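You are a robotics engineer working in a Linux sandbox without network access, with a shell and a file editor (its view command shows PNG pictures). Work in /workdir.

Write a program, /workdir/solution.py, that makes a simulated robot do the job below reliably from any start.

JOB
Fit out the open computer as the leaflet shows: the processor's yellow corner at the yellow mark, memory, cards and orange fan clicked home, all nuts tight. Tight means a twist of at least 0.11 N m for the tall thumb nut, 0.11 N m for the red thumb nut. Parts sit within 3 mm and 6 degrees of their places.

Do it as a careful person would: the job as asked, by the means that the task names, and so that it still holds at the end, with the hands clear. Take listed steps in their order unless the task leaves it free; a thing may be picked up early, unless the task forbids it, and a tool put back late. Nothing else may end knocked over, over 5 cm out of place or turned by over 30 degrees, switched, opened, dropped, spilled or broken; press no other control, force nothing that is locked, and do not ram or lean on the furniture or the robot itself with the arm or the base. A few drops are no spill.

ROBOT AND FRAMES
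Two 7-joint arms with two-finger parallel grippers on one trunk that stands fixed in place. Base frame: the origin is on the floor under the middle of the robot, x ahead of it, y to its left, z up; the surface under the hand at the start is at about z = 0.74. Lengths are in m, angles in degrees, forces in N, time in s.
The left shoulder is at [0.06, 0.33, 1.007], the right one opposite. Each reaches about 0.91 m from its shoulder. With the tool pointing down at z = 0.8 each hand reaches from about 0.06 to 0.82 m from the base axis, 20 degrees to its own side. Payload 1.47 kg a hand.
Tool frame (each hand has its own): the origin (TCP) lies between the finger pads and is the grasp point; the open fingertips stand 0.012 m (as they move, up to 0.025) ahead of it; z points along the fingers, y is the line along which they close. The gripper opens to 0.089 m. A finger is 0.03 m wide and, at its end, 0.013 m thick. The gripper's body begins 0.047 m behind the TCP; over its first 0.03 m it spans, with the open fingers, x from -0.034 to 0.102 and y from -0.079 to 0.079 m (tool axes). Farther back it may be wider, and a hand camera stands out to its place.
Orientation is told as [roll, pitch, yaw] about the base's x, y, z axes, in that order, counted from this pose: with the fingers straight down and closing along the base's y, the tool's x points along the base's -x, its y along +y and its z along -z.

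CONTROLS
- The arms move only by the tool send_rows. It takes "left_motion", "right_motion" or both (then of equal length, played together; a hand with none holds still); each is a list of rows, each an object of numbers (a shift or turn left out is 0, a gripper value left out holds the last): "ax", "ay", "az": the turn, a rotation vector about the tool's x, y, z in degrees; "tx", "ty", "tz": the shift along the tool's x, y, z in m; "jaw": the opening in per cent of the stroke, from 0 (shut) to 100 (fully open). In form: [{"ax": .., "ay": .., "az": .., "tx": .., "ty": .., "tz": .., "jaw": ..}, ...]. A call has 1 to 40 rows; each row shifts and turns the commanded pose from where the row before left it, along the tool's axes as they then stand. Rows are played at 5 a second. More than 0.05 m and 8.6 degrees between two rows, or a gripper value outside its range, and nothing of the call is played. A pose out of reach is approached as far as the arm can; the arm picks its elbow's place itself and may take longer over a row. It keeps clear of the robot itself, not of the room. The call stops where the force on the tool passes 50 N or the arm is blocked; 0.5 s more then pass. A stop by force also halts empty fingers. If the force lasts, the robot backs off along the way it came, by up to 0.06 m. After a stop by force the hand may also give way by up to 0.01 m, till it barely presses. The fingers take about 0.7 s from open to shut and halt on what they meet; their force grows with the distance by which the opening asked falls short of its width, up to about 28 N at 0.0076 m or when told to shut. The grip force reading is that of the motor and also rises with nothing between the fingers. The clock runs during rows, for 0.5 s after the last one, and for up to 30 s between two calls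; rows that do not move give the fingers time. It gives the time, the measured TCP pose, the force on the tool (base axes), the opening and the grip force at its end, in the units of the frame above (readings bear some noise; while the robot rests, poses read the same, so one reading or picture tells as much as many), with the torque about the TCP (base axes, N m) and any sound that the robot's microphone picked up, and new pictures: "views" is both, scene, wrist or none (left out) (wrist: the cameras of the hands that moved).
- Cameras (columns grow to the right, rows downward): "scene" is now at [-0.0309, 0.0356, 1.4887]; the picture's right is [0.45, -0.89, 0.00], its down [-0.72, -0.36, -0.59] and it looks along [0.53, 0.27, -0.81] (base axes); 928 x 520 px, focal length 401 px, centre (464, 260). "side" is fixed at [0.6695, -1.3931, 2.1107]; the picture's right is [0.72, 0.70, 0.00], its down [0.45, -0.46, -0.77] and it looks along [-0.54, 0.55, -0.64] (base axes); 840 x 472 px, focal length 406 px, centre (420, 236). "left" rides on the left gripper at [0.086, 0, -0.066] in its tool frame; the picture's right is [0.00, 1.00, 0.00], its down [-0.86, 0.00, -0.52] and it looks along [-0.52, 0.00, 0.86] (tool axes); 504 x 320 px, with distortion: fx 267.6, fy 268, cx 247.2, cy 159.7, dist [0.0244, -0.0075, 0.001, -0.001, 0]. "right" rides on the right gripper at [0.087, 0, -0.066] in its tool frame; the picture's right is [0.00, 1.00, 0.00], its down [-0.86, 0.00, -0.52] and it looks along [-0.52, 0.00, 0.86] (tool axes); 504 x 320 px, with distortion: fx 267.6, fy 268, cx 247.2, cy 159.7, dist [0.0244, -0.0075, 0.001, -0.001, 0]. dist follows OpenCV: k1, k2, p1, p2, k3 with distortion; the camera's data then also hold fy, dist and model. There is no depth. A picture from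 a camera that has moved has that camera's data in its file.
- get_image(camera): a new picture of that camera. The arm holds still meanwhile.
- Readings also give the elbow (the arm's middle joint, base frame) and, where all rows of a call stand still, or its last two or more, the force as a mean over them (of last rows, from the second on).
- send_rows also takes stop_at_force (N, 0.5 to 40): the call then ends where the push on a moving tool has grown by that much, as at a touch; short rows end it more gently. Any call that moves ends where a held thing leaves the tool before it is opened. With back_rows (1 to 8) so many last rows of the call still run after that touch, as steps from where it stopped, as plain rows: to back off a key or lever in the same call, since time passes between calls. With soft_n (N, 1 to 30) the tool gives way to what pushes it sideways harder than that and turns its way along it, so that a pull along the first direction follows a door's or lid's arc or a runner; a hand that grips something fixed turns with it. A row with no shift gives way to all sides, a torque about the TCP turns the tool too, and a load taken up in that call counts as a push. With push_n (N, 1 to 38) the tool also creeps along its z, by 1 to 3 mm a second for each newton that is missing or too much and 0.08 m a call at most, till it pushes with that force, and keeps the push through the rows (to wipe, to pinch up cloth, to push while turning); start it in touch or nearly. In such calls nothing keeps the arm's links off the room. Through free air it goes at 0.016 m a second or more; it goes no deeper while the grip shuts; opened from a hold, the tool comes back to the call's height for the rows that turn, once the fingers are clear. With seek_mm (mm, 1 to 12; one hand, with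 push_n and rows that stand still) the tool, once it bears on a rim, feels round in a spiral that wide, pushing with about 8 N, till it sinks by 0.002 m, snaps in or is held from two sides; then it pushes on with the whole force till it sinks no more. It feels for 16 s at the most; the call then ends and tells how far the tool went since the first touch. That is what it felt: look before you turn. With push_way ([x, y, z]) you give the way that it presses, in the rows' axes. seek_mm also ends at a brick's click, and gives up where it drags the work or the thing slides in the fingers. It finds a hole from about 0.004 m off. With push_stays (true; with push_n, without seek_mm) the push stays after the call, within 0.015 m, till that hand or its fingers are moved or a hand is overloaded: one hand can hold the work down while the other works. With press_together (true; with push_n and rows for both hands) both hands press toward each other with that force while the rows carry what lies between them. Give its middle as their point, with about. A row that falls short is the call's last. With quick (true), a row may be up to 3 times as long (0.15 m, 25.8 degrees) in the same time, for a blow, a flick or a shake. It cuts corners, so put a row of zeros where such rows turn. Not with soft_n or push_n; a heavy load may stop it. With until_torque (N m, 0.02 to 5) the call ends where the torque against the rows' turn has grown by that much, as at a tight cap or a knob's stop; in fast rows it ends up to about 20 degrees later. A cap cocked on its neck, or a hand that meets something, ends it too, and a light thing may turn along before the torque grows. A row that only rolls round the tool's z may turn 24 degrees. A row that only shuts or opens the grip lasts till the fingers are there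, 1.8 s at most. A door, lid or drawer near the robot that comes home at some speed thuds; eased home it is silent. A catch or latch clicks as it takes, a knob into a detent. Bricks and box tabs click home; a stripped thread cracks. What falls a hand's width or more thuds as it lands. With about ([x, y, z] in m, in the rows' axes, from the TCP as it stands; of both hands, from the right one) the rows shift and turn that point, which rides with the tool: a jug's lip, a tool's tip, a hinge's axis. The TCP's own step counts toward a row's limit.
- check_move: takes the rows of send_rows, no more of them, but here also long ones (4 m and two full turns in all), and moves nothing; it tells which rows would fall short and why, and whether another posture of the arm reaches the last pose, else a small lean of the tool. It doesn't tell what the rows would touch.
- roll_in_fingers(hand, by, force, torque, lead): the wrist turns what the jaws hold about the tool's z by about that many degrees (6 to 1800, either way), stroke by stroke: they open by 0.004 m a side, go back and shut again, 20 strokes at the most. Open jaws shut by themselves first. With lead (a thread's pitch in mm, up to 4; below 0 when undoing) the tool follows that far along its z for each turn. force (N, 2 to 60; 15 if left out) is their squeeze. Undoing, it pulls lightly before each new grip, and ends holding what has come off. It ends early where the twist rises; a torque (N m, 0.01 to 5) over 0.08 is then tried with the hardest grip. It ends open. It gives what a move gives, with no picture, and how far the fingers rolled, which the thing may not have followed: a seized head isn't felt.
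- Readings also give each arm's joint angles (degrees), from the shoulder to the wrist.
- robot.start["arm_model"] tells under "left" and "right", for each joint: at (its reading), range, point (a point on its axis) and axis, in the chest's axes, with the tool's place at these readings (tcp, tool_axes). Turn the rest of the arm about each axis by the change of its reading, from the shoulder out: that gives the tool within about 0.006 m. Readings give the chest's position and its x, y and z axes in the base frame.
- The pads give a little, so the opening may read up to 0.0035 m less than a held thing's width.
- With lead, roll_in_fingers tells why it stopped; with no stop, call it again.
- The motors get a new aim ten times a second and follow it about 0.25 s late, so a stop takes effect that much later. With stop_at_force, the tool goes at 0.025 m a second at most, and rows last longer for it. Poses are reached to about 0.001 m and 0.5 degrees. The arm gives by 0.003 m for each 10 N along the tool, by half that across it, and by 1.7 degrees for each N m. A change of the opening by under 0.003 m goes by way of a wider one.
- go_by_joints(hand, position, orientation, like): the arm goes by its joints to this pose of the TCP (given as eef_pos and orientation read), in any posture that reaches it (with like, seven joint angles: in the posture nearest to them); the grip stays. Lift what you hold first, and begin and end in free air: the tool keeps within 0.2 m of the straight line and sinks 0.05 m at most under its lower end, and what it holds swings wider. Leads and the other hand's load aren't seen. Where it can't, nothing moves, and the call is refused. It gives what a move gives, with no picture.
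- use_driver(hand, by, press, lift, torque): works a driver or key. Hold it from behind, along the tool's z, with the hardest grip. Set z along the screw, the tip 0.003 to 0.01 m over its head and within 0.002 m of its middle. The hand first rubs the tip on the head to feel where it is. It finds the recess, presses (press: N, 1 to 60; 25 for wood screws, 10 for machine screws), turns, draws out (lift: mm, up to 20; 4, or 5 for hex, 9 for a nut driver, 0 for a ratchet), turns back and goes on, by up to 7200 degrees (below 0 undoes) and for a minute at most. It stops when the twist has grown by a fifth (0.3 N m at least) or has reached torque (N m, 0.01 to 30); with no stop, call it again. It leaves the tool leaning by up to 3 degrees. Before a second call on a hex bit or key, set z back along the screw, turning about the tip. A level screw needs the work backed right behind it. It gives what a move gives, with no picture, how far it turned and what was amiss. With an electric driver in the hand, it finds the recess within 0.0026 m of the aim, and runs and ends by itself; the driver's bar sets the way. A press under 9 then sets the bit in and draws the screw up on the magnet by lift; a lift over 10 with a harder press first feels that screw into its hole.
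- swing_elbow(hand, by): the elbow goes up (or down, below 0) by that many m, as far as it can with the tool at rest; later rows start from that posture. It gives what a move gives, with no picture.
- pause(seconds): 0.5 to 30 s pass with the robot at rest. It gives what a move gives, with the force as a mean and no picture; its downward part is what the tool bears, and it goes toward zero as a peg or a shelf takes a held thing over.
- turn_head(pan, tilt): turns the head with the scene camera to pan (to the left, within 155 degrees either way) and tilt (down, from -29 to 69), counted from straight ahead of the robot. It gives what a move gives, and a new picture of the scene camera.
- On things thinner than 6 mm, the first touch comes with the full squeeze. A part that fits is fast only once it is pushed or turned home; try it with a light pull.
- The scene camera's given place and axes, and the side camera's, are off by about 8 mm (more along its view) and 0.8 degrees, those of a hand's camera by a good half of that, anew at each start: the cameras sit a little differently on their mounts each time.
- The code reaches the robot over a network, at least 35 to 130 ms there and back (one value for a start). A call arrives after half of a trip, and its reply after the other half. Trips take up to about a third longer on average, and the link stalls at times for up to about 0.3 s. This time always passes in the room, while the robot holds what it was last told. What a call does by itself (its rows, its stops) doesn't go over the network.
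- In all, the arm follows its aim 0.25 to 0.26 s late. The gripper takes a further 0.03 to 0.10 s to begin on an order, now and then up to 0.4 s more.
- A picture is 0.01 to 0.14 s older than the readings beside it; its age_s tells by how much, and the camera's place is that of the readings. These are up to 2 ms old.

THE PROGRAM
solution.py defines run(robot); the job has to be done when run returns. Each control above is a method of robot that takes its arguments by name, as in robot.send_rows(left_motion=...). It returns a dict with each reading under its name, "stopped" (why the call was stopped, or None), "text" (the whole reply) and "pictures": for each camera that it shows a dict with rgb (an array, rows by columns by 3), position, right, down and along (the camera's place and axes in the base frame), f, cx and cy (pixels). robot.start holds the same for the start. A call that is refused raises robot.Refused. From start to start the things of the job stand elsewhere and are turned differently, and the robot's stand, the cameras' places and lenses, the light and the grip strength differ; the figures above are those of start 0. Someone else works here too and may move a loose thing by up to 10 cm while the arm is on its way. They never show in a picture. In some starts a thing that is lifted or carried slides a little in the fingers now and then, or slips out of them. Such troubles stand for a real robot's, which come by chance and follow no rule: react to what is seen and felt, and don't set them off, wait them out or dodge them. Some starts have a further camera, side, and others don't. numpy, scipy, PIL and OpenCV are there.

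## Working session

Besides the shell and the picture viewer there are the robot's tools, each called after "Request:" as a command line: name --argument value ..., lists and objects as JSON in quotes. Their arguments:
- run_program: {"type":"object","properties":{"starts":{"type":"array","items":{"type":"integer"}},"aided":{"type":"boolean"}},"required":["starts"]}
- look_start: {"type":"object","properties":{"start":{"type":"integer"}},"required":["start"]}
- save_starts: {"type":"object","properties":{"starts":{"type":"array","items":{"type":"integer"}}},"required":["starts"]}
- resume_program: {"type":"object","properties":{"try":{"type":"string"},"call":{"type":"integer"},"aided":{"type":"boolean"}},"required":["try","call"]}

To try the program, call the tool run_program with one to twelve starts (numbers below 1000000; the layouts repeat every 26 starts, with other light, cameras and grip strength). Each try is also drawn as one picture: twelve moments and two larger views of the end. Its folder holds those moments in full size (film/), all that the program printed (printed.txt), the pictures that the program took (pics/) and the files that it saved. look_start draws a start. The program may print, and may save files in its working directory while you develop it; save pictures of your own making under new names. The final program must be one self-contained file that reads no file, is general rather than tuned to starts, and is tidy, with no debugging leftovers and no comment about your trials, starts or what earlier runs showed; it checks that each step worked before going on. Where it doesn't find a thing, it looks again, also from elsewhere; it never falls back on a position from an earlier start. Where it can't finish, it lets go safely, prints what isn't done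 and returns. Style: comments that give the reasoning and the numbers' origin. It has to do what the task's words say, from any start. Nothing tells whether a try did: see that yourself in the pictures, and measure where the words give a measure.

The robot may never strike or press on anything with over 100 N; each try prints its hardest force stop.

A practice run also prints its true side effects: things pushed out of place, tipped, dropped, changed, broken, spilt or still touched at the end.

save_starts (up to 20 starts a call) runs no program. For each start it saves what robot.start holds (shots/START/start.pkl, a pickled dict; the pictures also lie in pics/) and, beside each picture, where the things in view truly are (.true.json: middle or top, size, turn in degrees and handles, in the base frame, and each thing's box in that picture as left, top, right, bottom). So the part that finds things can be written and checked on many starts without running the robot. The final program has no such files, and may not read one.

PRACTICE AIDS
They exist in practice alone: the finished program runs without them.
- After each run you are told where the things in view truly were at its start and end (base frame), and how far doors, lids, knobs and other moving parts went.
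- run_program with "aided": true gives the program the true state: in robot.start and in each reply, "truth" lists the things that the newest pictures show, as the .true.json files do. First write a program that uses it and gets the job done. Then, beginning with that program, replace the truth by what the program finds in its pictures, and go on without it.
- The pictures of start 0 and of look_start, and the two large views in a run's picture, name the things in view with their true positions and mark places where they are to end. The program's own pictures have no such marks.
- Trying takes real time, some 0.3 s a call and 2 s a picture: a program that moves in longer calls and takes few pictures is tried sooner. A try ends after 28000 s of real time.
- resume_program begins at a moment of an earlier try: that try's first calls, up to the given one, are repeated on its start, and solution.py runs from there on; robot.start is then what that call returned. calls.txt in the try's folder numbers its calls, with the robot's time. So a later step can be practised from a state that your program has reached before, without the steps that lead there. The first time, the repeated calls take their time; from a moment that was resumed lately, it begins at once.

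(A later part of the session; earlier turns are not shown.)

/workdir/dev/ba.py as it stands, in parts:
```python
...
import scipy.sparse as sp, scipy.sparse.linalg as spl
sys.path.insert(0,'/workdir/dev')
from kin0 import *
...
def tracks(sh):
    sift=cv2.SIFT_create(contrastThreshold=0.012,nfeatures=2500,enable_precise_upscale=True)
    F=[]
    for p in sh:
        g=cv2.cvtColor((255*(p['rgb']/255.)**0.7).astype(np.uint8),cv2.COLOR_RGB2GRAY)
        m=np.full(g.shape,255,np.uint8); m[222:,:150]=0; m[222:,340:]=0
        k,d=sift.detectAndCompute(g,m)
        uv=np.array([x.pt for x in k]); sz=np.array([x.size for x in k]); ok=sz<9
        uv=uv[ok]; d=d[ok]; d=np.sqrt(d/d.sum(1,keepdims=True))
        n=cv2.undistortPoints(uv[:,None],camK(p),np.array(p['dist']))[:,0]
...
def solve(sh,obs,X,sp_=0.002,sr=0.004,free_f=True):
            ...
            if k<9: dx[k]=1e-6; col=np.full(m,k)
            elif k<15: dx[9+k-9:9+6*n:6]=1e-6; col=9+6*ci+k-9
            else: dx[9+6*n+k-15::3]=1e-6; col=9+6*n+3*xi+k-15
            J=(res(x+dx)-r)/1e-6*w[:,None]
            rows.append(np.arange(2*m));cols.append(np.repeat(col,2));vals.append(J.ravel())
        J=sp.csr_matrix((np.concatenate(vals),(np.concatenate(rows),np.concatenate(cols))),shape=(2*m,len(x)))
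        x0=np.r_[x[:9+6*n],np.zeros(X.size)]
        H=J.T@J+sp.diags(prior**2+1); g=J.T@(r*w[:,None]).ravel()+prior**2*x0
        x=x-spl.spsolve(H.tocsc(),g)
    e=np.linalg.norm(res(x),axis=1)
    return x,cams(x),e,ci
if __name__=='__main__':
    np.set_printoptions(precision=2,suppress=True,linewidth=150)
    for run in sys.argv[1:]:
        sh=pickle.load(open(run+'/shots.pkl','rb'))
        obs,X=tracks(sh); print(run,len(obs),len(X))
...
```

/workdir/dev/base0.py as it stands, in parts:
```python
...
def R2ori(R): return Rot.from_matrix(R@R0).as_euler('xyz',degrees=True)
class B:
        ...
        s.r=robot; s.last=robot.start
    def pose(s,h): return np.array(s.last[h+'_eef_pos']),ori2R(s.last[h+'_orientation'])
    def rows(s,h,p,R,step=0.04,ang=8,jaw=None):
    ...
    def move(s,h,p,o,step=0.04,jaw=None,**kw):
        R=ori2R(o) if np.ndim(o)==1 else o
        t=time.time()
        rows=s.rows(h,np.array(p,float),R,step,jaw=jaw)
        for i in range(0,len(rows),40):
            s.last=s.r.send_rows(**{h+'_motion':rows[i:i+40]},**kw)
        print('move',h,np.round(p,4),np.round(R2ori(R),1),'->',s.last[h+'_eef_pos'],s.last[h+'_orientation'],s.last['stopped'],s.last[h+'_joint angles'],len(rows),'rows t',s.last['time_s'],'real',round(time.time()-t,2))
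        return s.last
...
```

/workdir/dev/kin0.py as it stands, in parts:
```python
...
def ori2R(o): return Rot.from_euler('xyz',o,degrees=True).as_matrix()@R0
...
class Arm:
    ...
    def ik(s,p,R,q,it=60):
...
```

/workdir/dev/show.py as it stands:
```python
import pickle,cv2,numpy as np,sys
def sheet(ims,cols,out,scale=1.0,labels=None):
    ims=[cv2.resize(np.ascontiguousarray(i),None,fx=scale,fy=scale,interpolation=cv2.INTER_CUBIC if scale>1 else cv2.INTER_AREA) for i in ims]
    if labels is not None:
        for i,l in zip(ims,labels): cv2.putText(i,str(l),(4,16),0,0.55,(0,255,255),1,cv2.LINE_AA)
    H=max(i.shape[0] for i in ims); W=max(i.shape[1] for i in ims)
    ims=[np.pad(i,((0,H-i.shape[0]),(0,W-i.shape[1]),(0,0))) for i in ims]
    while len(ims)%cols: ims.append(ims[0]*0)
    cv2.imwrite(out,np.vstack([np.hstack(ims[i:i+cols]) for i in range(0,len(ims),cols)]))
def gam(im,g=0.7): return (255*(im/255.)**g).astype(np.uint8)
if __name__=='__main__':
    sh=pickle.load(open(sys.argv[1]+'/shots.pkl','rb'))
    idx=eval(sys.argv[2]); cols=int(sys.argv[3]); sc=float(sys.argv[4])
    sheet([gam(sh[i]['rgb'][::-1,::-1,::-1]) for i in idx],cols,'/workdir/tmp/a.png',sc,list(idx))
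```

View /workdir/tmp/a.png

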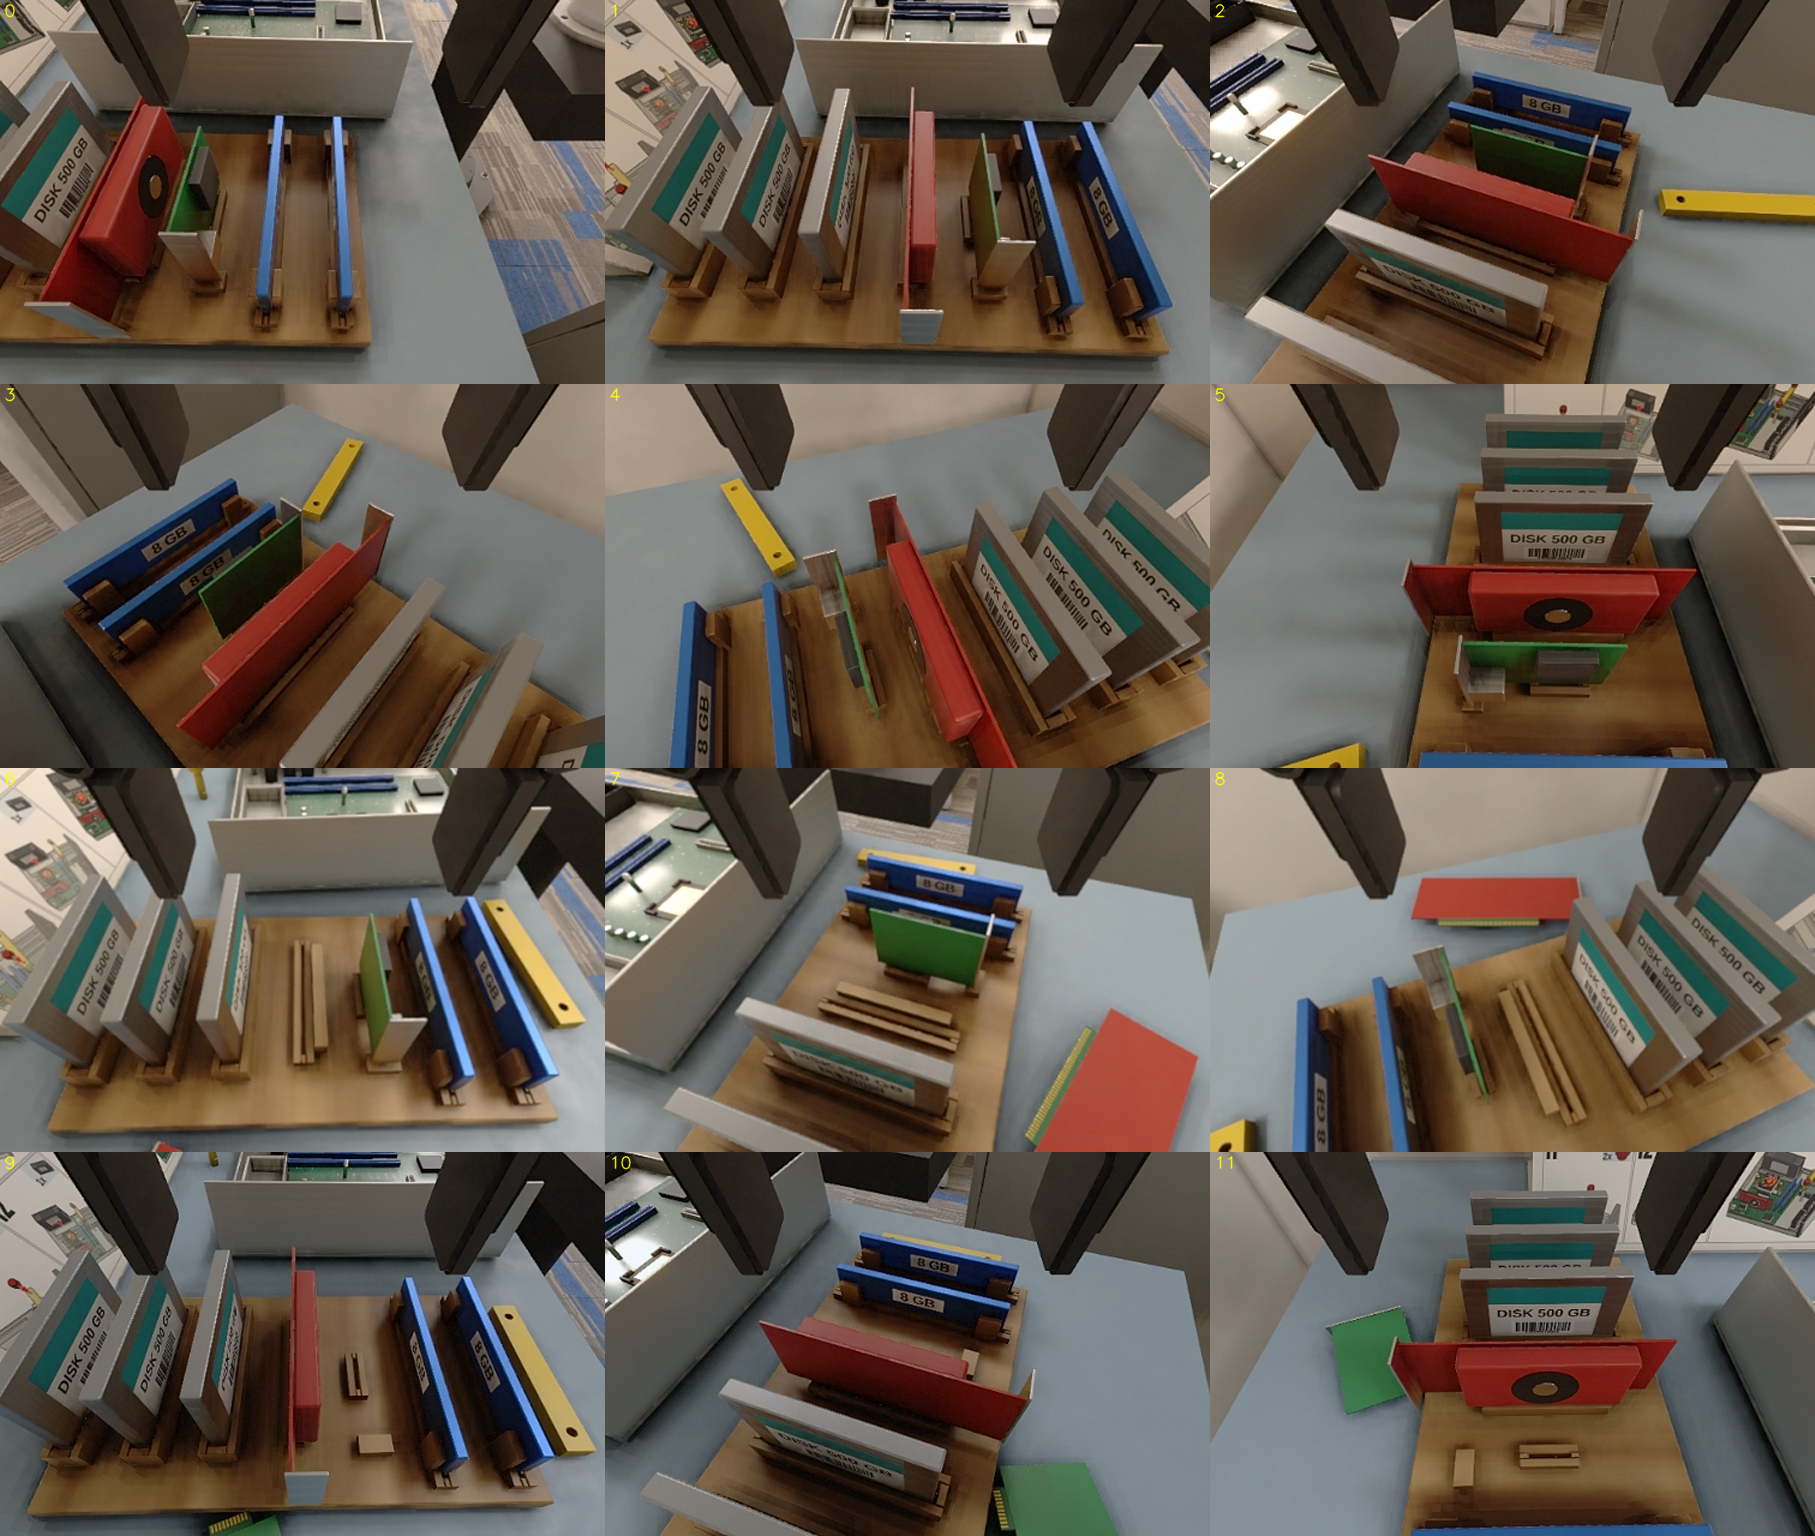

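```bash
cd /workdir
cat > dev/rec.py <<'EOF'
import sys; sys.path.insert(0,'/workdir/dev')
from base0 import *
from kin0 import Arm
CAMP=np.array([0.0865,0,-0.066]); TILT=np.radians(31.1)
CAMR=np.array([[0,1,0],[-np.cos(TILT),0,-np.sin(TILT)],[-np.sin(TILT),0,np.cos(TILT)]]).T
LOG=open('log.txt','w') if os.path.exists('printed.txt') else sys.stdout
def log(*a): print(*a,file=LOG,flush=True)
class Rec(B):
    def __init__(s,robot):
        super().__init__(robot); s.shots=[]; s.arm={h:Arm(robot.start['arm_model'][h]) for h in('left','right')}
        s.cmd={h:B.pose(s,h) for h in ('left','right')}
    def pose(s,h): return s.cmd[h]
    def rep(s,what,h,t0):
        p,R=B.pose(s,h); pc,Rc=s.cmd[h]
        log(what,h,np.round(pc,4),np.round(R2ori(Rc),1),'err',np.round((p-pc)*1e3,1),np.round(np.degrees(Rot.from_matrix(R@Rc.T).as_rotvec()),1),'F',s.last[h+'_force'],'w',s.last[h+'_width'],s.last['stopped'],'dt',round(s.last['time_s']-t0,1))
    def move(s,h,p,o,step=0.04,jaw=None,**kw):
        R=ori2R(o) if np.ndim(o)==1 else o; t0=s.last['time_s']
        rows=s.rows(h,np.array(p,float),R,step,jaw=jaw)
        for i in range(0,len(rows),40):
            s.last=s.r.send_rows(**{h+'_motion':rows[i:i+40]},**kw)
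        s.cmd[h]=(np.array(p,float),R); s.rep('move',h,t0)
        return s.last
    def snap(s,h,tag=''):
        r=s.r.get_image(camera=h)
        p=dict(r['pictures'][h]); p['hand']=h; p['tcp']=s.last[h+'_eef_pos']; p['ori']=s.last[h+'_orientation']; p['truth']=r.get('truth'); p['tag']=tag; p['q']=s.last[h+'_joint angles']; p['width']=s.last[h+'_width']
        p['cmd']=s.cmd[h]; p['cmds']=dict(s.cmd); p['last']={k:v for k,v in s.last.items() if k not in('pictures','truth')}
        s.shots.append(p)
    def save(s): pickle.dump(s.shots,open('shots.pkl','wb'))
    def best_q(s,h,p,R):
        a=s.arm[h]; q0=np.radians(s.last[h+'_joint angles']); best=None
        sg=-1 if h=='left' else 1
        az=np.arctan2(p[1]-a.pt[0][1],p[0]-a.pt[0][0])
        for j3 in (0,-0.6,0.6):
          for j7 in (-2.4,0,2.4):
            q,ok=a.ik(p,R,np.array([sg*az-j3*0.8,0.3,j3,1.6,0,1.2,j7]),40)
            if ok:
                c=np.abs(q-q0).max()*0.3+abs(q[2])+abs(q[4])*0.5+3*max(0,abs(q[6])-2.9)
                if best is None or c<best[0]: best=(c,q)
        return None if best is None else best[1]
    def goj(s,h,p,R):
        if np.ndim(R)==1: R=ori2R(R)
        p=np.array(p,float); q=s.best_q(h,p,R)
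        if q is None: log('unreachable',p); return False
        t0=s.last['time_s']
        try: s.last=s.r.go_by_joints(hand=h,position=[float(x) for x in p],orientation=[float(x) for x in R2ori(R)],like=[float(x) for x in np.degrees(q)])
        except s.r.Refused as e: log('refused',p,R2ori(R),e); return False
        s.cmd[h]=(p,R); s.rep('goj',h,t0)
        return True
    def view(s,h,T,yaw,pitch,d,zmin=0.86,tag='',n=1):
        R=ori2R([0,pitch,yaw]); al=R@CAMR[:,2]+0.15*(-R@CAMR[:,1]); al/=np.linalg.norm(al)
        while True:
            p=np.array(T)-al*d-R@CAMP
            if (p+R[:,2]*0.02)[2]>=zmin: break
            d+=0.005
        if s.best_q(h,p,R) is None: log('skip',p); return
        p0,Rc=s.pose(h)
        if Rot.from_matrix(Rc.T@R).magnitude()>0.6 or np.linalg.norm(p-p0)>0.09 and min(p[2],p0[2])<0.86:
            if p0[2]<0.93: s.move(h,[p0[0],p0[1],0.93],Rc)
            if not s.goj(h,[p[0],p[1],max(p[2],0.93)],R): return
        if np.linalg.norm(s.pose(h)[0]-p)>0.0001: s.move(h,p,R,stop_at_force=None) if False else s.move(h,p,R)
        for i in range(n): s.snap(h,tag)
def th(robot,name):
    return [t for t in robot.start['truth'] if t['name']==name]
EOF
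cat > solution.py <<'EOF'
import sys; sys.path.insert(0,'/workdir/dev')
from rec import *
def run(robot):
    b=Rec(robot)
    b.goj('right',[0.35,-0.3,1.05],[0,0,90])
    c=np.array(th(robot,'open computer case')[0]['centre'])
    b.goj('left',[c[0],c[1],1.0],[0,0,90])
    for yaw in (45,90,180,-90):
        for dx,dy in ((0.02,0.08),(-0.08,0.09),(-0.05,-0.01),(-0.05,-0.11),(0.08,-0.10),(0.08,-0.02),(0.1,0.08)):
            b.view('left',[c[0]+dx,c[1]+dy,0.76],yaw,18,0.15,tag='case',zmin=0.85)
    b.goj('left',[0.3,0.6,1.05],[0,0,0])
    tr=[np.array(t['centre']) for n in ('processor','heat sink','orange fan','case fan','power supply','tall thumb nut') for t in th(robot,n)]
    tr=[tr[i] for i in (0,1,2,3,5,6,7)]
    for yaw in (70,130,-60,-20):
        for T in tr:
            b.view('right',T,yaw,-12,0.13,tag='part',zmin=0.85)
    b.save()
EOF
python3 - <<'EOF'
import re
s=open('/workdir/dev/ba.py').read()
s=s.replace("        x=x-spl.spsolve(H.tocsc(),g)\n","""        k=9+6*n; H=H.tocsr(); A=H[:k,:k].toarray(); Bm=H[:k,k:]; D=H[k:,k:]
        m3=D.shape[0]//3; Db=np.zeros((m3,3,3))
        for a in range(3):
            for b in range(3): Db[:,a,b]=np.asarray(D[np.arange(m3)*3+a,np.arange(m3)*3+b]).ravel()
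        Di=sp.bsr_matrix((np.linalg.inv(Db),np.arange(m3),np.arange(m3+1))).tocsr()
        BD=Bm@Di; da=np.linalg.solve(A-(BD@Bm.T).toarray(),g[:k]-BD@g[k:])
        x=x-np.r_[da,Di@(g[k:]-Bm.T@da)]
""")
s=s[:s.index("if __name__")]
s=s.replace("nfeatures=2500","nfeatures=1200")
open('/workdir/dev/ba.py','w').write(s)
EOF
```

```text
(no output)
```

Request:
run_program --starts '[11,22,25]' --aided true

```text
start 11: the program ran to its end; ended at 113 s after 108 calls; force stops 1, the hardest at 52 N; side effects: none; picture: runs/007_start11/film.png
truly, at the start (base frame, m): open computer case middle [0.474, 0.33, 0.787], turned -92.0 degrees; processor middle [0.735, -0.045, 0.742], turned -155.0 degrees; heat sink middle [0.531, 0.114, 0.757], turned 2.0 degrees; disk drive middle [0.569, 0.608, 0.787], turned -91.0 degrees; disk drive middle [0.611, 0.607, 0.787], turned -91.0 degrees; disk drive middle [0.653, 0.606, 0.787], turned -91.0 degrees; clamp bar middle [0.43, 0.773, 0.745], turned 107.0 degrees; case fan middle [0.366, 0.117, 0.77], turned -87.0 degrees; case fan middle [0.391, 0.035, 0.77], turned -71.0 degrees; power supply middle [0.49, -0.018, 0.781], turned 89.0 degrees; tall thumb nut middle [0.772, 0.115, 0.763], turned 23.0 degrees; tall thumb nut middle [0.728, 0.178, 0.763], turned -135.0 degrees; orange fan middle [0.571, 0.008, 0.749], turned -92.0 degrees; memory stick middle [0.401, 0.61, 0.768], turned -1.0 degrees; memory stick middle [0.443, 0.61, 0.768], turned -1.0 degrees; graphics card middle [0.52, 0.616, 0.784], turned -91.0 degrees
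truly, at the end (base frame, m): open computer case middle [0.474, 0.33, 0.787], turned -92.0 degrees; processor middle [0.735, -0.045, 0.742], turned -155.0 degrees; heat sink middle [0.531, 0.114, 0.757], turned 2.0 degrees; disk drive middle [0.569, 0.608, 0.787], turned -91.0 degrees; disk drive middle [0.611, 0.607, 0.787], turned -91.0 degrees; disk drive middle [0.653, 0.606, 0.787], turned -91.0 degrees; clamp bar middle [0.43, 0.773, 0.745], turned 107.0 degrees; case fan middle [0.366, 0.117, 0.77], turned -87.0 degrees; case fan middle [0.333, 0.01, 0.77], turned -70.0 degrees; power supply middle [0.49, -0.018, 0.781], turned 89.0 degrees; tall thumb nut middle [0.772, 0.115, 0.763], turned 23.0 degrees; tall thumb nut middle [0.728, 0.178, 0.763], turned -135.0 degrees; orange fan middle [0.571, 0.008, 0.749], turned -92.0 degrees; memory stick middle [0.401, 0.61, 0.768], turned -1.0 degrees; memory stick middle [0.443, 0.61, 0.768], turned -1.0 degrees; graphics card middle [0.52, 0.616, 0.784], turned -91.0 degrees

start 22: the program ran to its end; ended at 131 s after 126 calls; force stops 0; side effects: none; picture: runs/007_start22/film.png
truly, at the start (base frame, m): open computer case middle [0.425, 0.239, 0.787], turned -90.0 degrees; processor middle [0.663, -0.062, 0.742], turned -44.0 degrees; heat sink middle [0.465, -0.014, 0.757], turned 11.0 degrees; disk drive middle [0.515, 0.542, 0.787], turned -83.0 degrees; disk drive middle [0.557, 0.547, 0.787], turned -83.0 degrees; disk drive middle [0.599, 0.552, 0.787], turned -83.0 degrees; clamp bar middle [0.283, 0.539, 0.745], turned -80.0 degrees; case fan middle [0.318, 0.027, 0.77], turned -96.0 degrees; case fan middle [0.327, -0.041, 0.77], turned -94.0 degrees; power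 supply middle [0.354, -0.147, 0.781], turned -52.0 degrees; tall thumb nut middle [0.556, 0.045, 0.763], turned 68.0 degrees; tall thumb nut middle [0.562, -0.056, 0.763], turned 121.0 degrees; orange fan middle [0.508, -0.126, 0.749], turned -171.0 degrees; memory stick middle [0.348, 0.523, 0.768], turned 7.0 degrees; memory stick middle [0.39, 0.528, 0.768], turned 7.0 degrees; graphics card middle [0.466, 0.544, 0.784], turned -83.0 degrees
truly, at the end (base frame, m): open computer case middle [0.425, 0.239, 0.787], turned -90.0 degrees; processor middle [0.663, -0.062, 0.742], turned -44.0 degrees; heat sink middle [0.465, -0.014, 0.757], turned 11.0 degrees; disk drive middle [0.515, 0.542, 0.787], turned -83.0 degrees; disk drive middle [0.557, 0.547, 0.787], turned -83.0 degrees; disk drive middle [0.599, 0.552, 0.787], turned -83.0 degrees; clamp bar middle [0.283, 0.539, 0.745], turned -80.0 degrees; case fan middle [0.318, 0.027, 0.77], turned -96.0 degrees; case fan middle [0.327, -0.041, 0.77], turned -94.0 degrees; power supply middle [0.354, -0.147, 0.781], turned -52.0 degrees; tall thumb nut middle [0.556, 0.045, 0.763], turned 68.0 degrees; tall thumb nut middle [0.562, -0.056, 0.763], turned 121.0 degrees; orange fan middle [0.508, -0.126, 0.749], turned -171.0 degrees; memory stick middle [0.348, 0.523, 0.768], turned 7.0 degrees; memory stick middle [0.39, 0.528, 0.768], turned 7.0 degrees; graphics card middle [0.466, 0.544, 0.784], turned -83.0 degrees

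start 25: the program ran to its end; ended at 128 s after 116 calls; force stops 1, the hardest at 50 N; side effects: none; picture: runs/007_start25/film.png
truly, at the start (base frame, m): open computer case middle [0.475, 0.29, 0.787], turned -90.0 degrees; processor middle [0.762, -0.061, 0.742], turned -62.0 degrees; heat sink middle [0.535, 0.048, 0.757], turned -8.0 degrees; disk drive middle [0.573, 0.582, 0.787], turned -89.0 degrees; disk drive middle [0.615, 0.582, 0.787], turned -89.0 degrees; disk drive middle [0.657, 0.583, 0.787], turned -89.0 degrees; clamp bar middle [0.344, 0.625, 0.745], turned -94.0 degrees; case fan middle [0.407, 0.075, 0.77], turned 51.0 degrees; case fan middle [0.38, 0.022, 0.77], turned -90.0 degrees; power supply middle [0.393, -0.042, 0.781], turned -173.0 degrees; tall thumb nut middle [0.731, 0.145, 0.763], turned 36.0 degrees; tall thumb nut middle [0.64, 0.062, 0.773], turned -115.0 degrees; orange fan middle [0.569, -0.094, 0.749], turned -33.0 degrees; memory stick middle [0.405, 0.58, 0.768], turned 1.0 degrees; memory stick middle [0.447, 0.58, 0.768], turned 1.0 degrees; graphics card middle [0.524, 0.589, 0.784], turned -89.0 degrees
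truly, at the end (base frame, m): open computer case middle [0.475, 0.29, 0.787], turned -90.0 degrees; processor middle [0.762, -0.061, 0.742], turned -62.0 degrees; heat sink middle [0.535, 0.048, 0.757], turned -8.0 degrees; disk drive middle [0.573, 0.582, 0.787], turned -89.0 degrees; disk drive middle [0.615, 0.582, 0.787], turned -89.0 degrees; disk drive middle [0.657, 0.583, 0.787], turned -89.0 degrees; clamp bar middle [0.344, 0.625, 0.745], turned -94.0 degrees; case fan middle [0.407, 0.075, 0.77], turned 51.0 degrees; case fan middle [0.38, 0.022, 0.77], turned -90.0 degrees; power supply middle [0.393, -0.042, 0.781], turned -173.0 degrees; tall thumb nut middle [0.731, 0.145, 0.763], turned 36.0 degrees; tall thumb nut middle [0.64, 0.062, 0.773], turned -115.0 degrees; orange fan middle [0.569, -0.094, 0.749], turned -33.0 degrees; graphics card middle [0.524, 0.589, 0.784], turned -89.0 degrees; red thumb nut middle [0.661, 0.098, 0.76], turned -92.0 degrees; red thumb nut middle [0.836, 0.095, 0.75], turned -132.0 degrees
```

```bash
cd /workdir; cut -c1-200 runs/007_start11/log.txt | sed -n '1,26p'; grep -v None runs/007_start11/log.txt | cut -c1-300; grep -v None runs/007_start25/log.txt | cut -c1-300; cat > dev/t1.py <<'EOF'
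import sys; sys.path.insert(0,'/workdir/dev')
from ba import *
np.set_printoptions(precision=2,suppress=True,linewidth=150)
run=sys.argv[1]
sh=[p for p in pickle.load(open(run+'/shots.pkl','rb')) if p['hand']=='left']
obs,X=tracks(sh); print(run,len(obs),len(X))
x,(R,P),e,ci=solve(sh,obs,X,0.001,0.002,False)
print(x[:3]*1e3,np.degrees(x[3:6]),np.median(e))
d=x[9:9+6*len(sh)].reshape(-1,6)
rd=np.array([np.array(p['tcp'])-p['cmd'][0] for p in sh]); rr=np.array([Rot.from_matrix(ori2R(p['ori'])@p['cmd'][1].T).as_rotvec() for p in sh])
print('true-read',d[:,:3].std(0)*1e3,np.degrees(d[:,3:].std(0)))
print('true-cmd',(d[:,:3]+rd).std(0)*1e3,np.degrees((d[:,3:]+rr).std(0)))
print(np.c_[rd*1e3,(d[:,:3]+rd)*1e3,np.degrees(rr),np.degrees(d[:,3:]+rr),np.bincount(ci,minlength=len(sh))])
EOF
time python3 dev/t1.py runs/007_start22
```

```text
goj right [ 0.35 -0.3   1.05] [ 0.  0. 90.] err [ 0.   0.1 -0.5] [ 0.  -0.3  0.2] F [0.0, 0.3, 0.9] w 0.0887 None dt 5.2
goj left [0.474 0.33  1.   ] [ 0.  0. 90.] err [-1.2  0.9  0.7] [ 0.1 -0.   0. ] F [0.1, -0.1, -0.3] w 0.0888 None dt 5.7
goj left [0.5265 0.4425 0.93  ] [ 0. 18. 45.] err [-0.1 -0.1  0.6] [-0.3 -0.1 -0.2] F [0.4, 0.3, 0.7] w 0.0888 None dt 2.1
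move left [0.5265 0.4425 0.8699] [ 0. 18. 45.] err [-0.9 -1.1 -1.2] [-0.1 -0.1 -0.3] F [-0.6, 0.0, -0.1] w 0.0888 None dt 1.0
move left [0.4265 0.4525 0.8699] [ 0. 18. 45.] err [-0.5 -0.1 -1. ] [-0.1 -0.1 -0. ] F [0.1, -0.1, -0.3] w 0.0888 None dt 1.4
move left [0.4565 0.3525 0.8699] [ 0. 18. 45.] err [ 0.3  0.  -0.8] [-0.   0.  -0.1] F [0.0, -0.4, -1.1] w 0.0888 None dt 1.2
move left [0.4565 0.2525 0.8699] [ 0. 18. 45.] err [ 1.3 -0.9  0.2] [-0.2 -0.2 -0. ] F [0.1, 0.3, 0.1] w 0.0888 None dt 2.1
move left [0.5865 0.2625 0.8699] [ 0. 18. 45.] err [-0.2  0.6  0.3] [-0.2 -0.2 -0. ] F [0.4, -0.2, -1.6] w 0.0888 None dt 2.2
move left [0.5865 0.3425 0.8699] [ 0. 18. 45.] err [-2.   0.3  1. ] [-0.2 -0.2 -0. ] F [-0.8, 0.3, 0.2] w 0.0888 None dt 1.8
move left [0.6065 0.4425 0.8699] [ 0. 18. 45.] err [-2.5 -1.4 -0.6] [-0.3 -0.1 -0. ] F [-0.7, 0.0, 0.8] w 0.0888 None dt 1.4
move left [0.6065 0.4425 0.93  ] [ 0. 18. 45.] err [-0.4  0.7 -1.8] [-0.1 -0.1 -0.1] F [-0.7, 1.0, 0.6] w 0.0888 None dt 1.8
goj left [0.494  0.4559 0.93  ] [ 0. 18. 90.] err [ 0.9 -0.   0.4] [-0.  -0.1 -0.2] F [0.6, 0.6, 0.3] w 0.0888 None dt 2.4
move left [0.494  0.4559 0.8699] [ 0. 18. 90.] err [ 0.6 -1.6 -0.7] [-0.   0.  -0.2] F [-0.3, 0.3, 0.3] w 0.0888 None dt 1.7
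move left [0.394  0.4659 0.8699] [ 0. 18. 90.] err [0.7 1.1 0.9] [ 0.2 -0.3 -0.1] F [-0.4, 0.5, 0.2] w 0.0888 None dt 1.3
move left [0.424  0.3659 0.8699] [ 0. 18. 90.] err [ 0.2  0.8 -1.4] [ 0.1 -0.  -0.1] F [-0.1, 0.0, -0.5] w 0.0888 None dt 1.3
move left [0.424  0.2659 0.8699] [ 0. 18. 90.] err [ 2.7 -0.7 -2.3] [ 0.1 -0.1 -0.1] F [0.2, 0.0, -0.9] w 0.0888 None dt 1.2
move left [0.554  0.2759 0.8699] [ 0. 18. 90.] err [ 0.   0.7 -2.2] [ 0.   0.1 -0.1] F [0.0, 0.0, 0.1] w 0.0888 None dt 1.6
move left [0.554  0.3559 0.8699] [ 0. 18. 90.] err [ 0.4  0.3 -0.9] [-0.1 -0.1 -0.1] F [0.0, -0.6, 0.0] w 0.0888 None dt 1.3
move left [0.574  0.4559 0.8699] [ 0. 18. 90.] err [ 2.4  2.6 -0.4] [-0.1 -0.1 -0.1] F [0.5, 0.3, 0.6] w 0.0888 None dt 1.3
move left [0.574  0.4559 0.93  ] [ 0. 18. 90.] err [ 0.1  1.6 -3. ] [ 0.1 -0.  -0.2] F [0.3, -0.7, -0.2] w 0.0888 None dt 1.0
goj left [0.4481 0.41   0.93  ] [  0.  18. 180.] err [0.2 1.1 0.5] [ 0.   0.  -0.1] F [-0.4, 0.8, -0.7] w 0.0888 None dt 2.7
move left [0.4481 0.41   0.8699] [  0.  18. 180.] err [0.2 2.4 0.6] [ 0.   0.2 -0.1] F [0.3, -0.4, 0.3] w 0.0888 None dt 1.0
move left [0.3481 0.42   0.8699] [  0.  18. 180.] err [0.4 1.1 0.5] [ 0.1 -0.2 -0.3] F [0.5, 0.9, 0.0] w 0.0888 None dt 1.2
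move left [0.3781 0.32   0.8699] [  0.  18. 180.] err [-0.7 -0.6  1.1] [ 0.2  0.2 -0. ] F [-0.1, 0.4, -0.3] w 0.0888 None dt 1.3
move left [0.3781 0.22   0.8699] [  0.  18. 180.] err [ 2.2 -0.   2.5] [ 0.2  0.1 -0.1] F [-0.2, -0.1, -0.7] w 0.0888 None dt 1.2
move left [0.5081 0.23   0.8699] [  0.  18. 180.] err [-1.1 -0.3 -0.5] [ 0.   0.  -0.1] F [0.7, 0.4, 0.2] w 0.0888 None dt 2.2
move right [ 0.7269 -0.0672  0.8725] [  0. -12.  70.] err [-108.3  -90.4   44.8] [-3.7  1.7  2.5] F [-0.2, 0.0, -0.9] w 0.0895 stopped in row 11 (right hand): the force on the tool passed its limit at 52 N (the readings are from after the stop); the commanded pose is now the measured one dt 2.6
skip [0.76875957 0.106097   0.87288044]
skip [0.72475957 0.169097   0.87288044]
skip [ 0.75020798 -0.06312417  0.87246647]
skip [0.77809001 0.10774221 0.87288044]
skip [0.73409001 0.17074221 0.87288044]
skip [ 0.72317029 -0.02451034  0.87246647]
skip [0.76726281 0.12320505 0.87288044]
skip [0.72326281 0.18620505 0.87288044]
skip [0.763097   0.11824043 0.87288044]
skip [0.719097   0.18124043 0.87288044]
move right [ 0.7539 -0.0832  0.8725] [  0. -12.  70.] err [-169.9  -95.3   75.3] [-5.4  0.5  5.6] F [-6.9, 0.2, 2.6] w 0.0879 stopped in row 10 (right hand): the force on the tool passed its limit at 50 N (the readings are from after the stop); the commanded pose is now the measured one dt 3.5
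skip [0.72775957 0.136097   0.87288044]
skip [ 0.77720798 -0.07912417  0.87246647]
skip [0.73709001 0.13774221 0.87288044]
skip [ 0.75017029 -0.04051034  0.87246647]
skip [0.72626281 0.15320505 0.87288044]
skip [0.722097   0.14824043 0.87288044]
runs/007_start22 3482 883
[5.91 2.19 0.39] [ 0.23  0.36 -0.12] 0.14139353513841396
true-read [0.55 0.52 0.46] [0.06 0.03 0.04]
true-cmd [1.07 1.1  1.07] [0.15 0.1  0.17]
[[ -0.08   0.12  -0.86  -0.24   0.22  -0.71  -0.13  -0.13   0.26  -0.15  -0.18   0.28 197.  ]
 [  0.72   0.62   0.84  -0.09   1.26   1.79  -0.07  -0.07   0.23  -0.01  -0.03   0.28 175.  ]
 [ -0.88  -1.88   0.14   0.15  -1.65  -0.38   0.13   0.13   0.14   0.11   0.14   0.15 182.  ]
 [ -0.18  -0.98  -2.36   0.61  -0.73  -2.94   0.07   0.07   0.17   0.03   0.06   0.14  83.  ]
 [ -1.18   0.92   1.14  -0.76   0.59   1.14  -0.     0.14  -0.03   0.1    0.11  -0.05 119.  ]
 [  0.72  -0.08   0.84   0.21   0.08   0.49  -0.07   0.07   0.    -0.07   0.07   0.04 201.  ]
 [ -0.28  -0.48  -0.46  -0.28  -0.46   0.32  -0.     0.    -0.1   -0.07   0.06  -0.15 134.  ]
 [ -0.8   -0.24   1.14  -1.41  -1.33   1.69   0.2    0.19  -0.36   0.18   0.16  -0.39 193.  ]
 [ -0.1    0.16  -0.76  -0.04  -0.28  -1.2    0.3   -0.1   -0.07   0.27  -0.13   0.   149.  ]
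 [  1.1   -1.84  -0.96   1.9   -0.39  -1.03   0.2   -0.    -0.1    0.11  -0.06  -0.07 190.  ]
 [  0.8    0.06   0.04  -0.13  -0.41  -0.07   0.2    0.09  -0.13   0.22   0.11  -0.17  67.  ]
 [  0.1    0.06   0.54   0.34   0.47   0.41   0.1    0.1   -0.13   0.11   0.08  -0.14  84.  ]
 [  1.6   -0.94  -0.56   1.36  -1.54   0.2    0.1    0.09  -0.23   0.17   0.15  -0.29 176.  ]
 [ -0.5   -0.24   0.34  -0.12   0.19   0.72  -0.1    0.    -0.1   -0.09   0.    -0.13 149.  ]
 [ -0.96  -1.2    1.74  -0.6   -1.44   1.23   0.     0.2   -0.     0.07   0.21   0.01 180.  ]
 [ -2.56   0.6   -0.06  -2.67   0.66  -0.13   0.29   0.     0.09   0.21   0.02   0.08 141.  ]
 [ -0.76   2.    -0.96  -0.49   2.15  -0.56   0.     0.1   -0.     0.02   0.07   0.    60.  ]
 [ -0.06   0.5   -0.96   0.32   0.07  -1.92   0.     0.1   -0.    -0.09   0.05  -0.07  68.  ]
 [ -0.26  -0.2   -1.66  -1.02  -0.72  -1.15  -0.09   0.2   -0.13  -0.01   0.25  -0.03 141.  ]
 [  1.54   0.8   -0.16   2.1    0.82  -0.3   -0.1    0.1   -0.13  -0.18   0.12  -0.11 112.  ]
 [  0.     0.94  -0.36   0.69   1.14  -0.22  -0.2    0.1   -0.17  -0.14   0.07  -0.14 160.  ]
 [ -0.8   -2.76   0.14  -1.38  -3.26   0.15  -0.3   -0.09  -0.23  -0.27  -0.1   -0.21 154.  ]
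 [ -1.2   -0.16   0.24  -1.14  -1.01   0.42  -0.2    0.1   -0.17  -0.25   0.08  -0.16 103.  ]
 [ -0.9    0.04  -0.56  -1.4    0.39  -0.54   0.1    0.09  -0.37   0.13   0.11  -0.42   7.  ]
 [ -0.9   -0.16   1.94  -1.78  -0.09   1.29  -0.1    0.19  -0.24  -0.12   0.19  -0.26  29.  ]
 [  0.5    0.54   0.74   0.57   0.93   0.54   0.    -0.    -0.1   -0.09  -0.01  -0.07 103.  ]
 [ -1.     0.04   1.44  -1.09   0.58   1.21  -0.2    0.    -0.2   -0.17   0.06  -0.23 125.  ]]
real	0m5.591s
user	0m6.775s
sys	0m1.162s
```

```bash
cd /workdir; cat > solution.py <<'EOF'
import sys; sys.path.insert(0,'/workdir/dev')
from rec import *
def run(robot):
    b=Rec(robot)
    b.goj('right',[0.35,-0.3,1.05],[0,0,90])
    c=np.array(th(robot,'open computer case')[0]['centre'])
    p=np.array([c[0],c[1]+0.07,0.9]); o=[0,0,90]
    b.goj('left',p+[0,0,0.08],o); b.snap('left','first')
    for d in ([0.05,0,0.05],[-0.05,-0.03,0.05]):
        b.move('left',p+d,o); b.snap('left','big')
    b.move('left',p,o); b.snap('left','big')
    for i in range(3): b.last=robot.pause(seconds=1.0); b.snap('left','pause')
    for i in range(3): b.move('left',p,o); b.snap('left','zero')
    for i in range(5): p=p+[0.0005,0,0]; b.move('left',p,o); b.snap('left','x.5')
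    for i in range(4): p=p+[0,0.002,0]; b.move('left',p,o); b.snap('left','y2')
    for i in range(5): p=p+[0,0,-0.005]; b.move('left',p,o); b.snap('left','z5')
    for i in range(3): p=p+[0,0,-0.02]; b.move('left',p,o,step=0.004); b.snap('left','z20slow')
    for i in range(3): p=p+[0,0,0.02]; b.move('left',p,o); b.snap('left','z20')
    for i in range(3): p=p+[0,0,-0.02]; b.move('left',p,o,stop_at_force=5); b.snap('left','z20saf')
    for d in ([0.02,0,0.02],[0,-0.02,0.02],[0,0,0.05],[0.02,0,0.02]):
        b.move('left',p+d,o); b.move('left',p,o); b.snap('left','back')
    b.save()
EOF
python3 dev/show.py runs/007_start22 "[28,29,30,31,32,33,35,36,37,38,39,41]" 3 1.2; cp tmp/a.png tmp/b.png; python3 -c "
import cv2,glob
f=sorted(glob.glob('runs/007_start25/film/*')); print(f)
cv2.imwrite('tmp/c.png',cv2.imread(f[6]))"
```

```text
['runs/007_start25/film/00_0s.png', 'runs/007_start25/film/01_11s.png', 'runs/007_start25/film/02_21s.png', 'runs/007_start25/film/03_34s.png', 'runs/007_start25/film/04_45s.png', 'runs/007_start25/film/05_58s.png', 'runs/007_start25/film/06_63s.png', 'runs/007_start25/film/07_76s.png', 'runs/007_start25/film/08_87s.png', 'runs/007_start25/film/09_103s.png', 'runs/007_start25/film/10_115s.png', 'runs/007_start25/film/11_128s.png']
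```

Request:
run_program --starts '[22]' --aided true

```text
start 22: the program ran to its end; ended at 53 s after 79 calls; force stops 0; side effects: none; picture: runs/008_start22/film.png
truly, at the start (base frame, m): open computer case middle [0.425, 0.239, 0.787], turned -90.0 degrees; processor middle [0.663, -0.062, 0.742], turned -44.0 degrees; heat sink middle [0.465, -0.014, 0.757], turned 11.0 degrees; disk drive middle [0.515, 0.542, 0.787], turned -83.0 degrees; disk drive middle [0.557, 0.547, 0.787], turned -83.0 degrees; disk drive middle [0.599, 0.552, 0.787], turned -83.0 degrees; clamp bar middle [0.283, 0.539, 0.745], turned -80.0 degrees; case fan middle [0.318, 0.027, 0.77], turned -96.0 degrees; case fan middle [0.327, -0.041, 0.77], turned -94.0 degrees; power supply middle [0.354, -0.147, 0.781], turned -52.0 degrees; tall thumb nut middle [0.556, 0.045, 0.763], turned 68.0 degrees; tall thumb nut middle [0.562, -0.056, 0.763], turned 121.0 degrees; orange fan middle [0.508, -0.126, 0.749], turned -171.0 degrees; memory stick middle [0.348, 0.523, 0.768], turned 7.0 degrees; memory stick middle [0.39, 0.528, 0.768], turned 7.0 degrees; graphics card middle [0.466, 0.544, 0.784], turned -83.0 degrees
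truly, at the end (base frame, m): open computer case middle [0.425, 0.239, 0.787], turned -90.0 degrees; processor middle [0.663, -0.062, 0.742], turned -44.0 degrees; heat sink middle [0.465, -0.014, 0.757], turned 11.0 degrees; disk drive middle [0.515, 0.542, 0.787], turned -83.0 degrees; disk drive middle [0.557, 0.547, 0.787], turned -83.0 degrees; disk drive middle [0.599, 0.552, 0.787], turned -83.0 degrees; clamp bar middle [0.283, 0.539, 0.745], turned -80.0 degrees; case fan middle [0.318, 0.027, 0.77], turned -96.0 degrees; case fan middle [0.327, -0.041, 0.77], turned -94.0 degrees; power supply middle [0.354, -0.147, 0.781], turned -52.0 degrees; tall thumb nut middle [0.556, 0.045, 0.763], turned 68.0 degrees; tall thumb nut middle [0.562, -0.056, 0.763], turned 121.0 degrees; orange fan middle [0.508, -0.126, 0.749], turned -171.0 degrees; memory stick middle [0.348, 0.523, 0.768], turned 7.0 degrees; memory stick middle [0.39, 0.528, 0.768], turned 7.0 degrees; graphics card middle [0.466, 0.544, 0.784], turned -83.0 degrees
```

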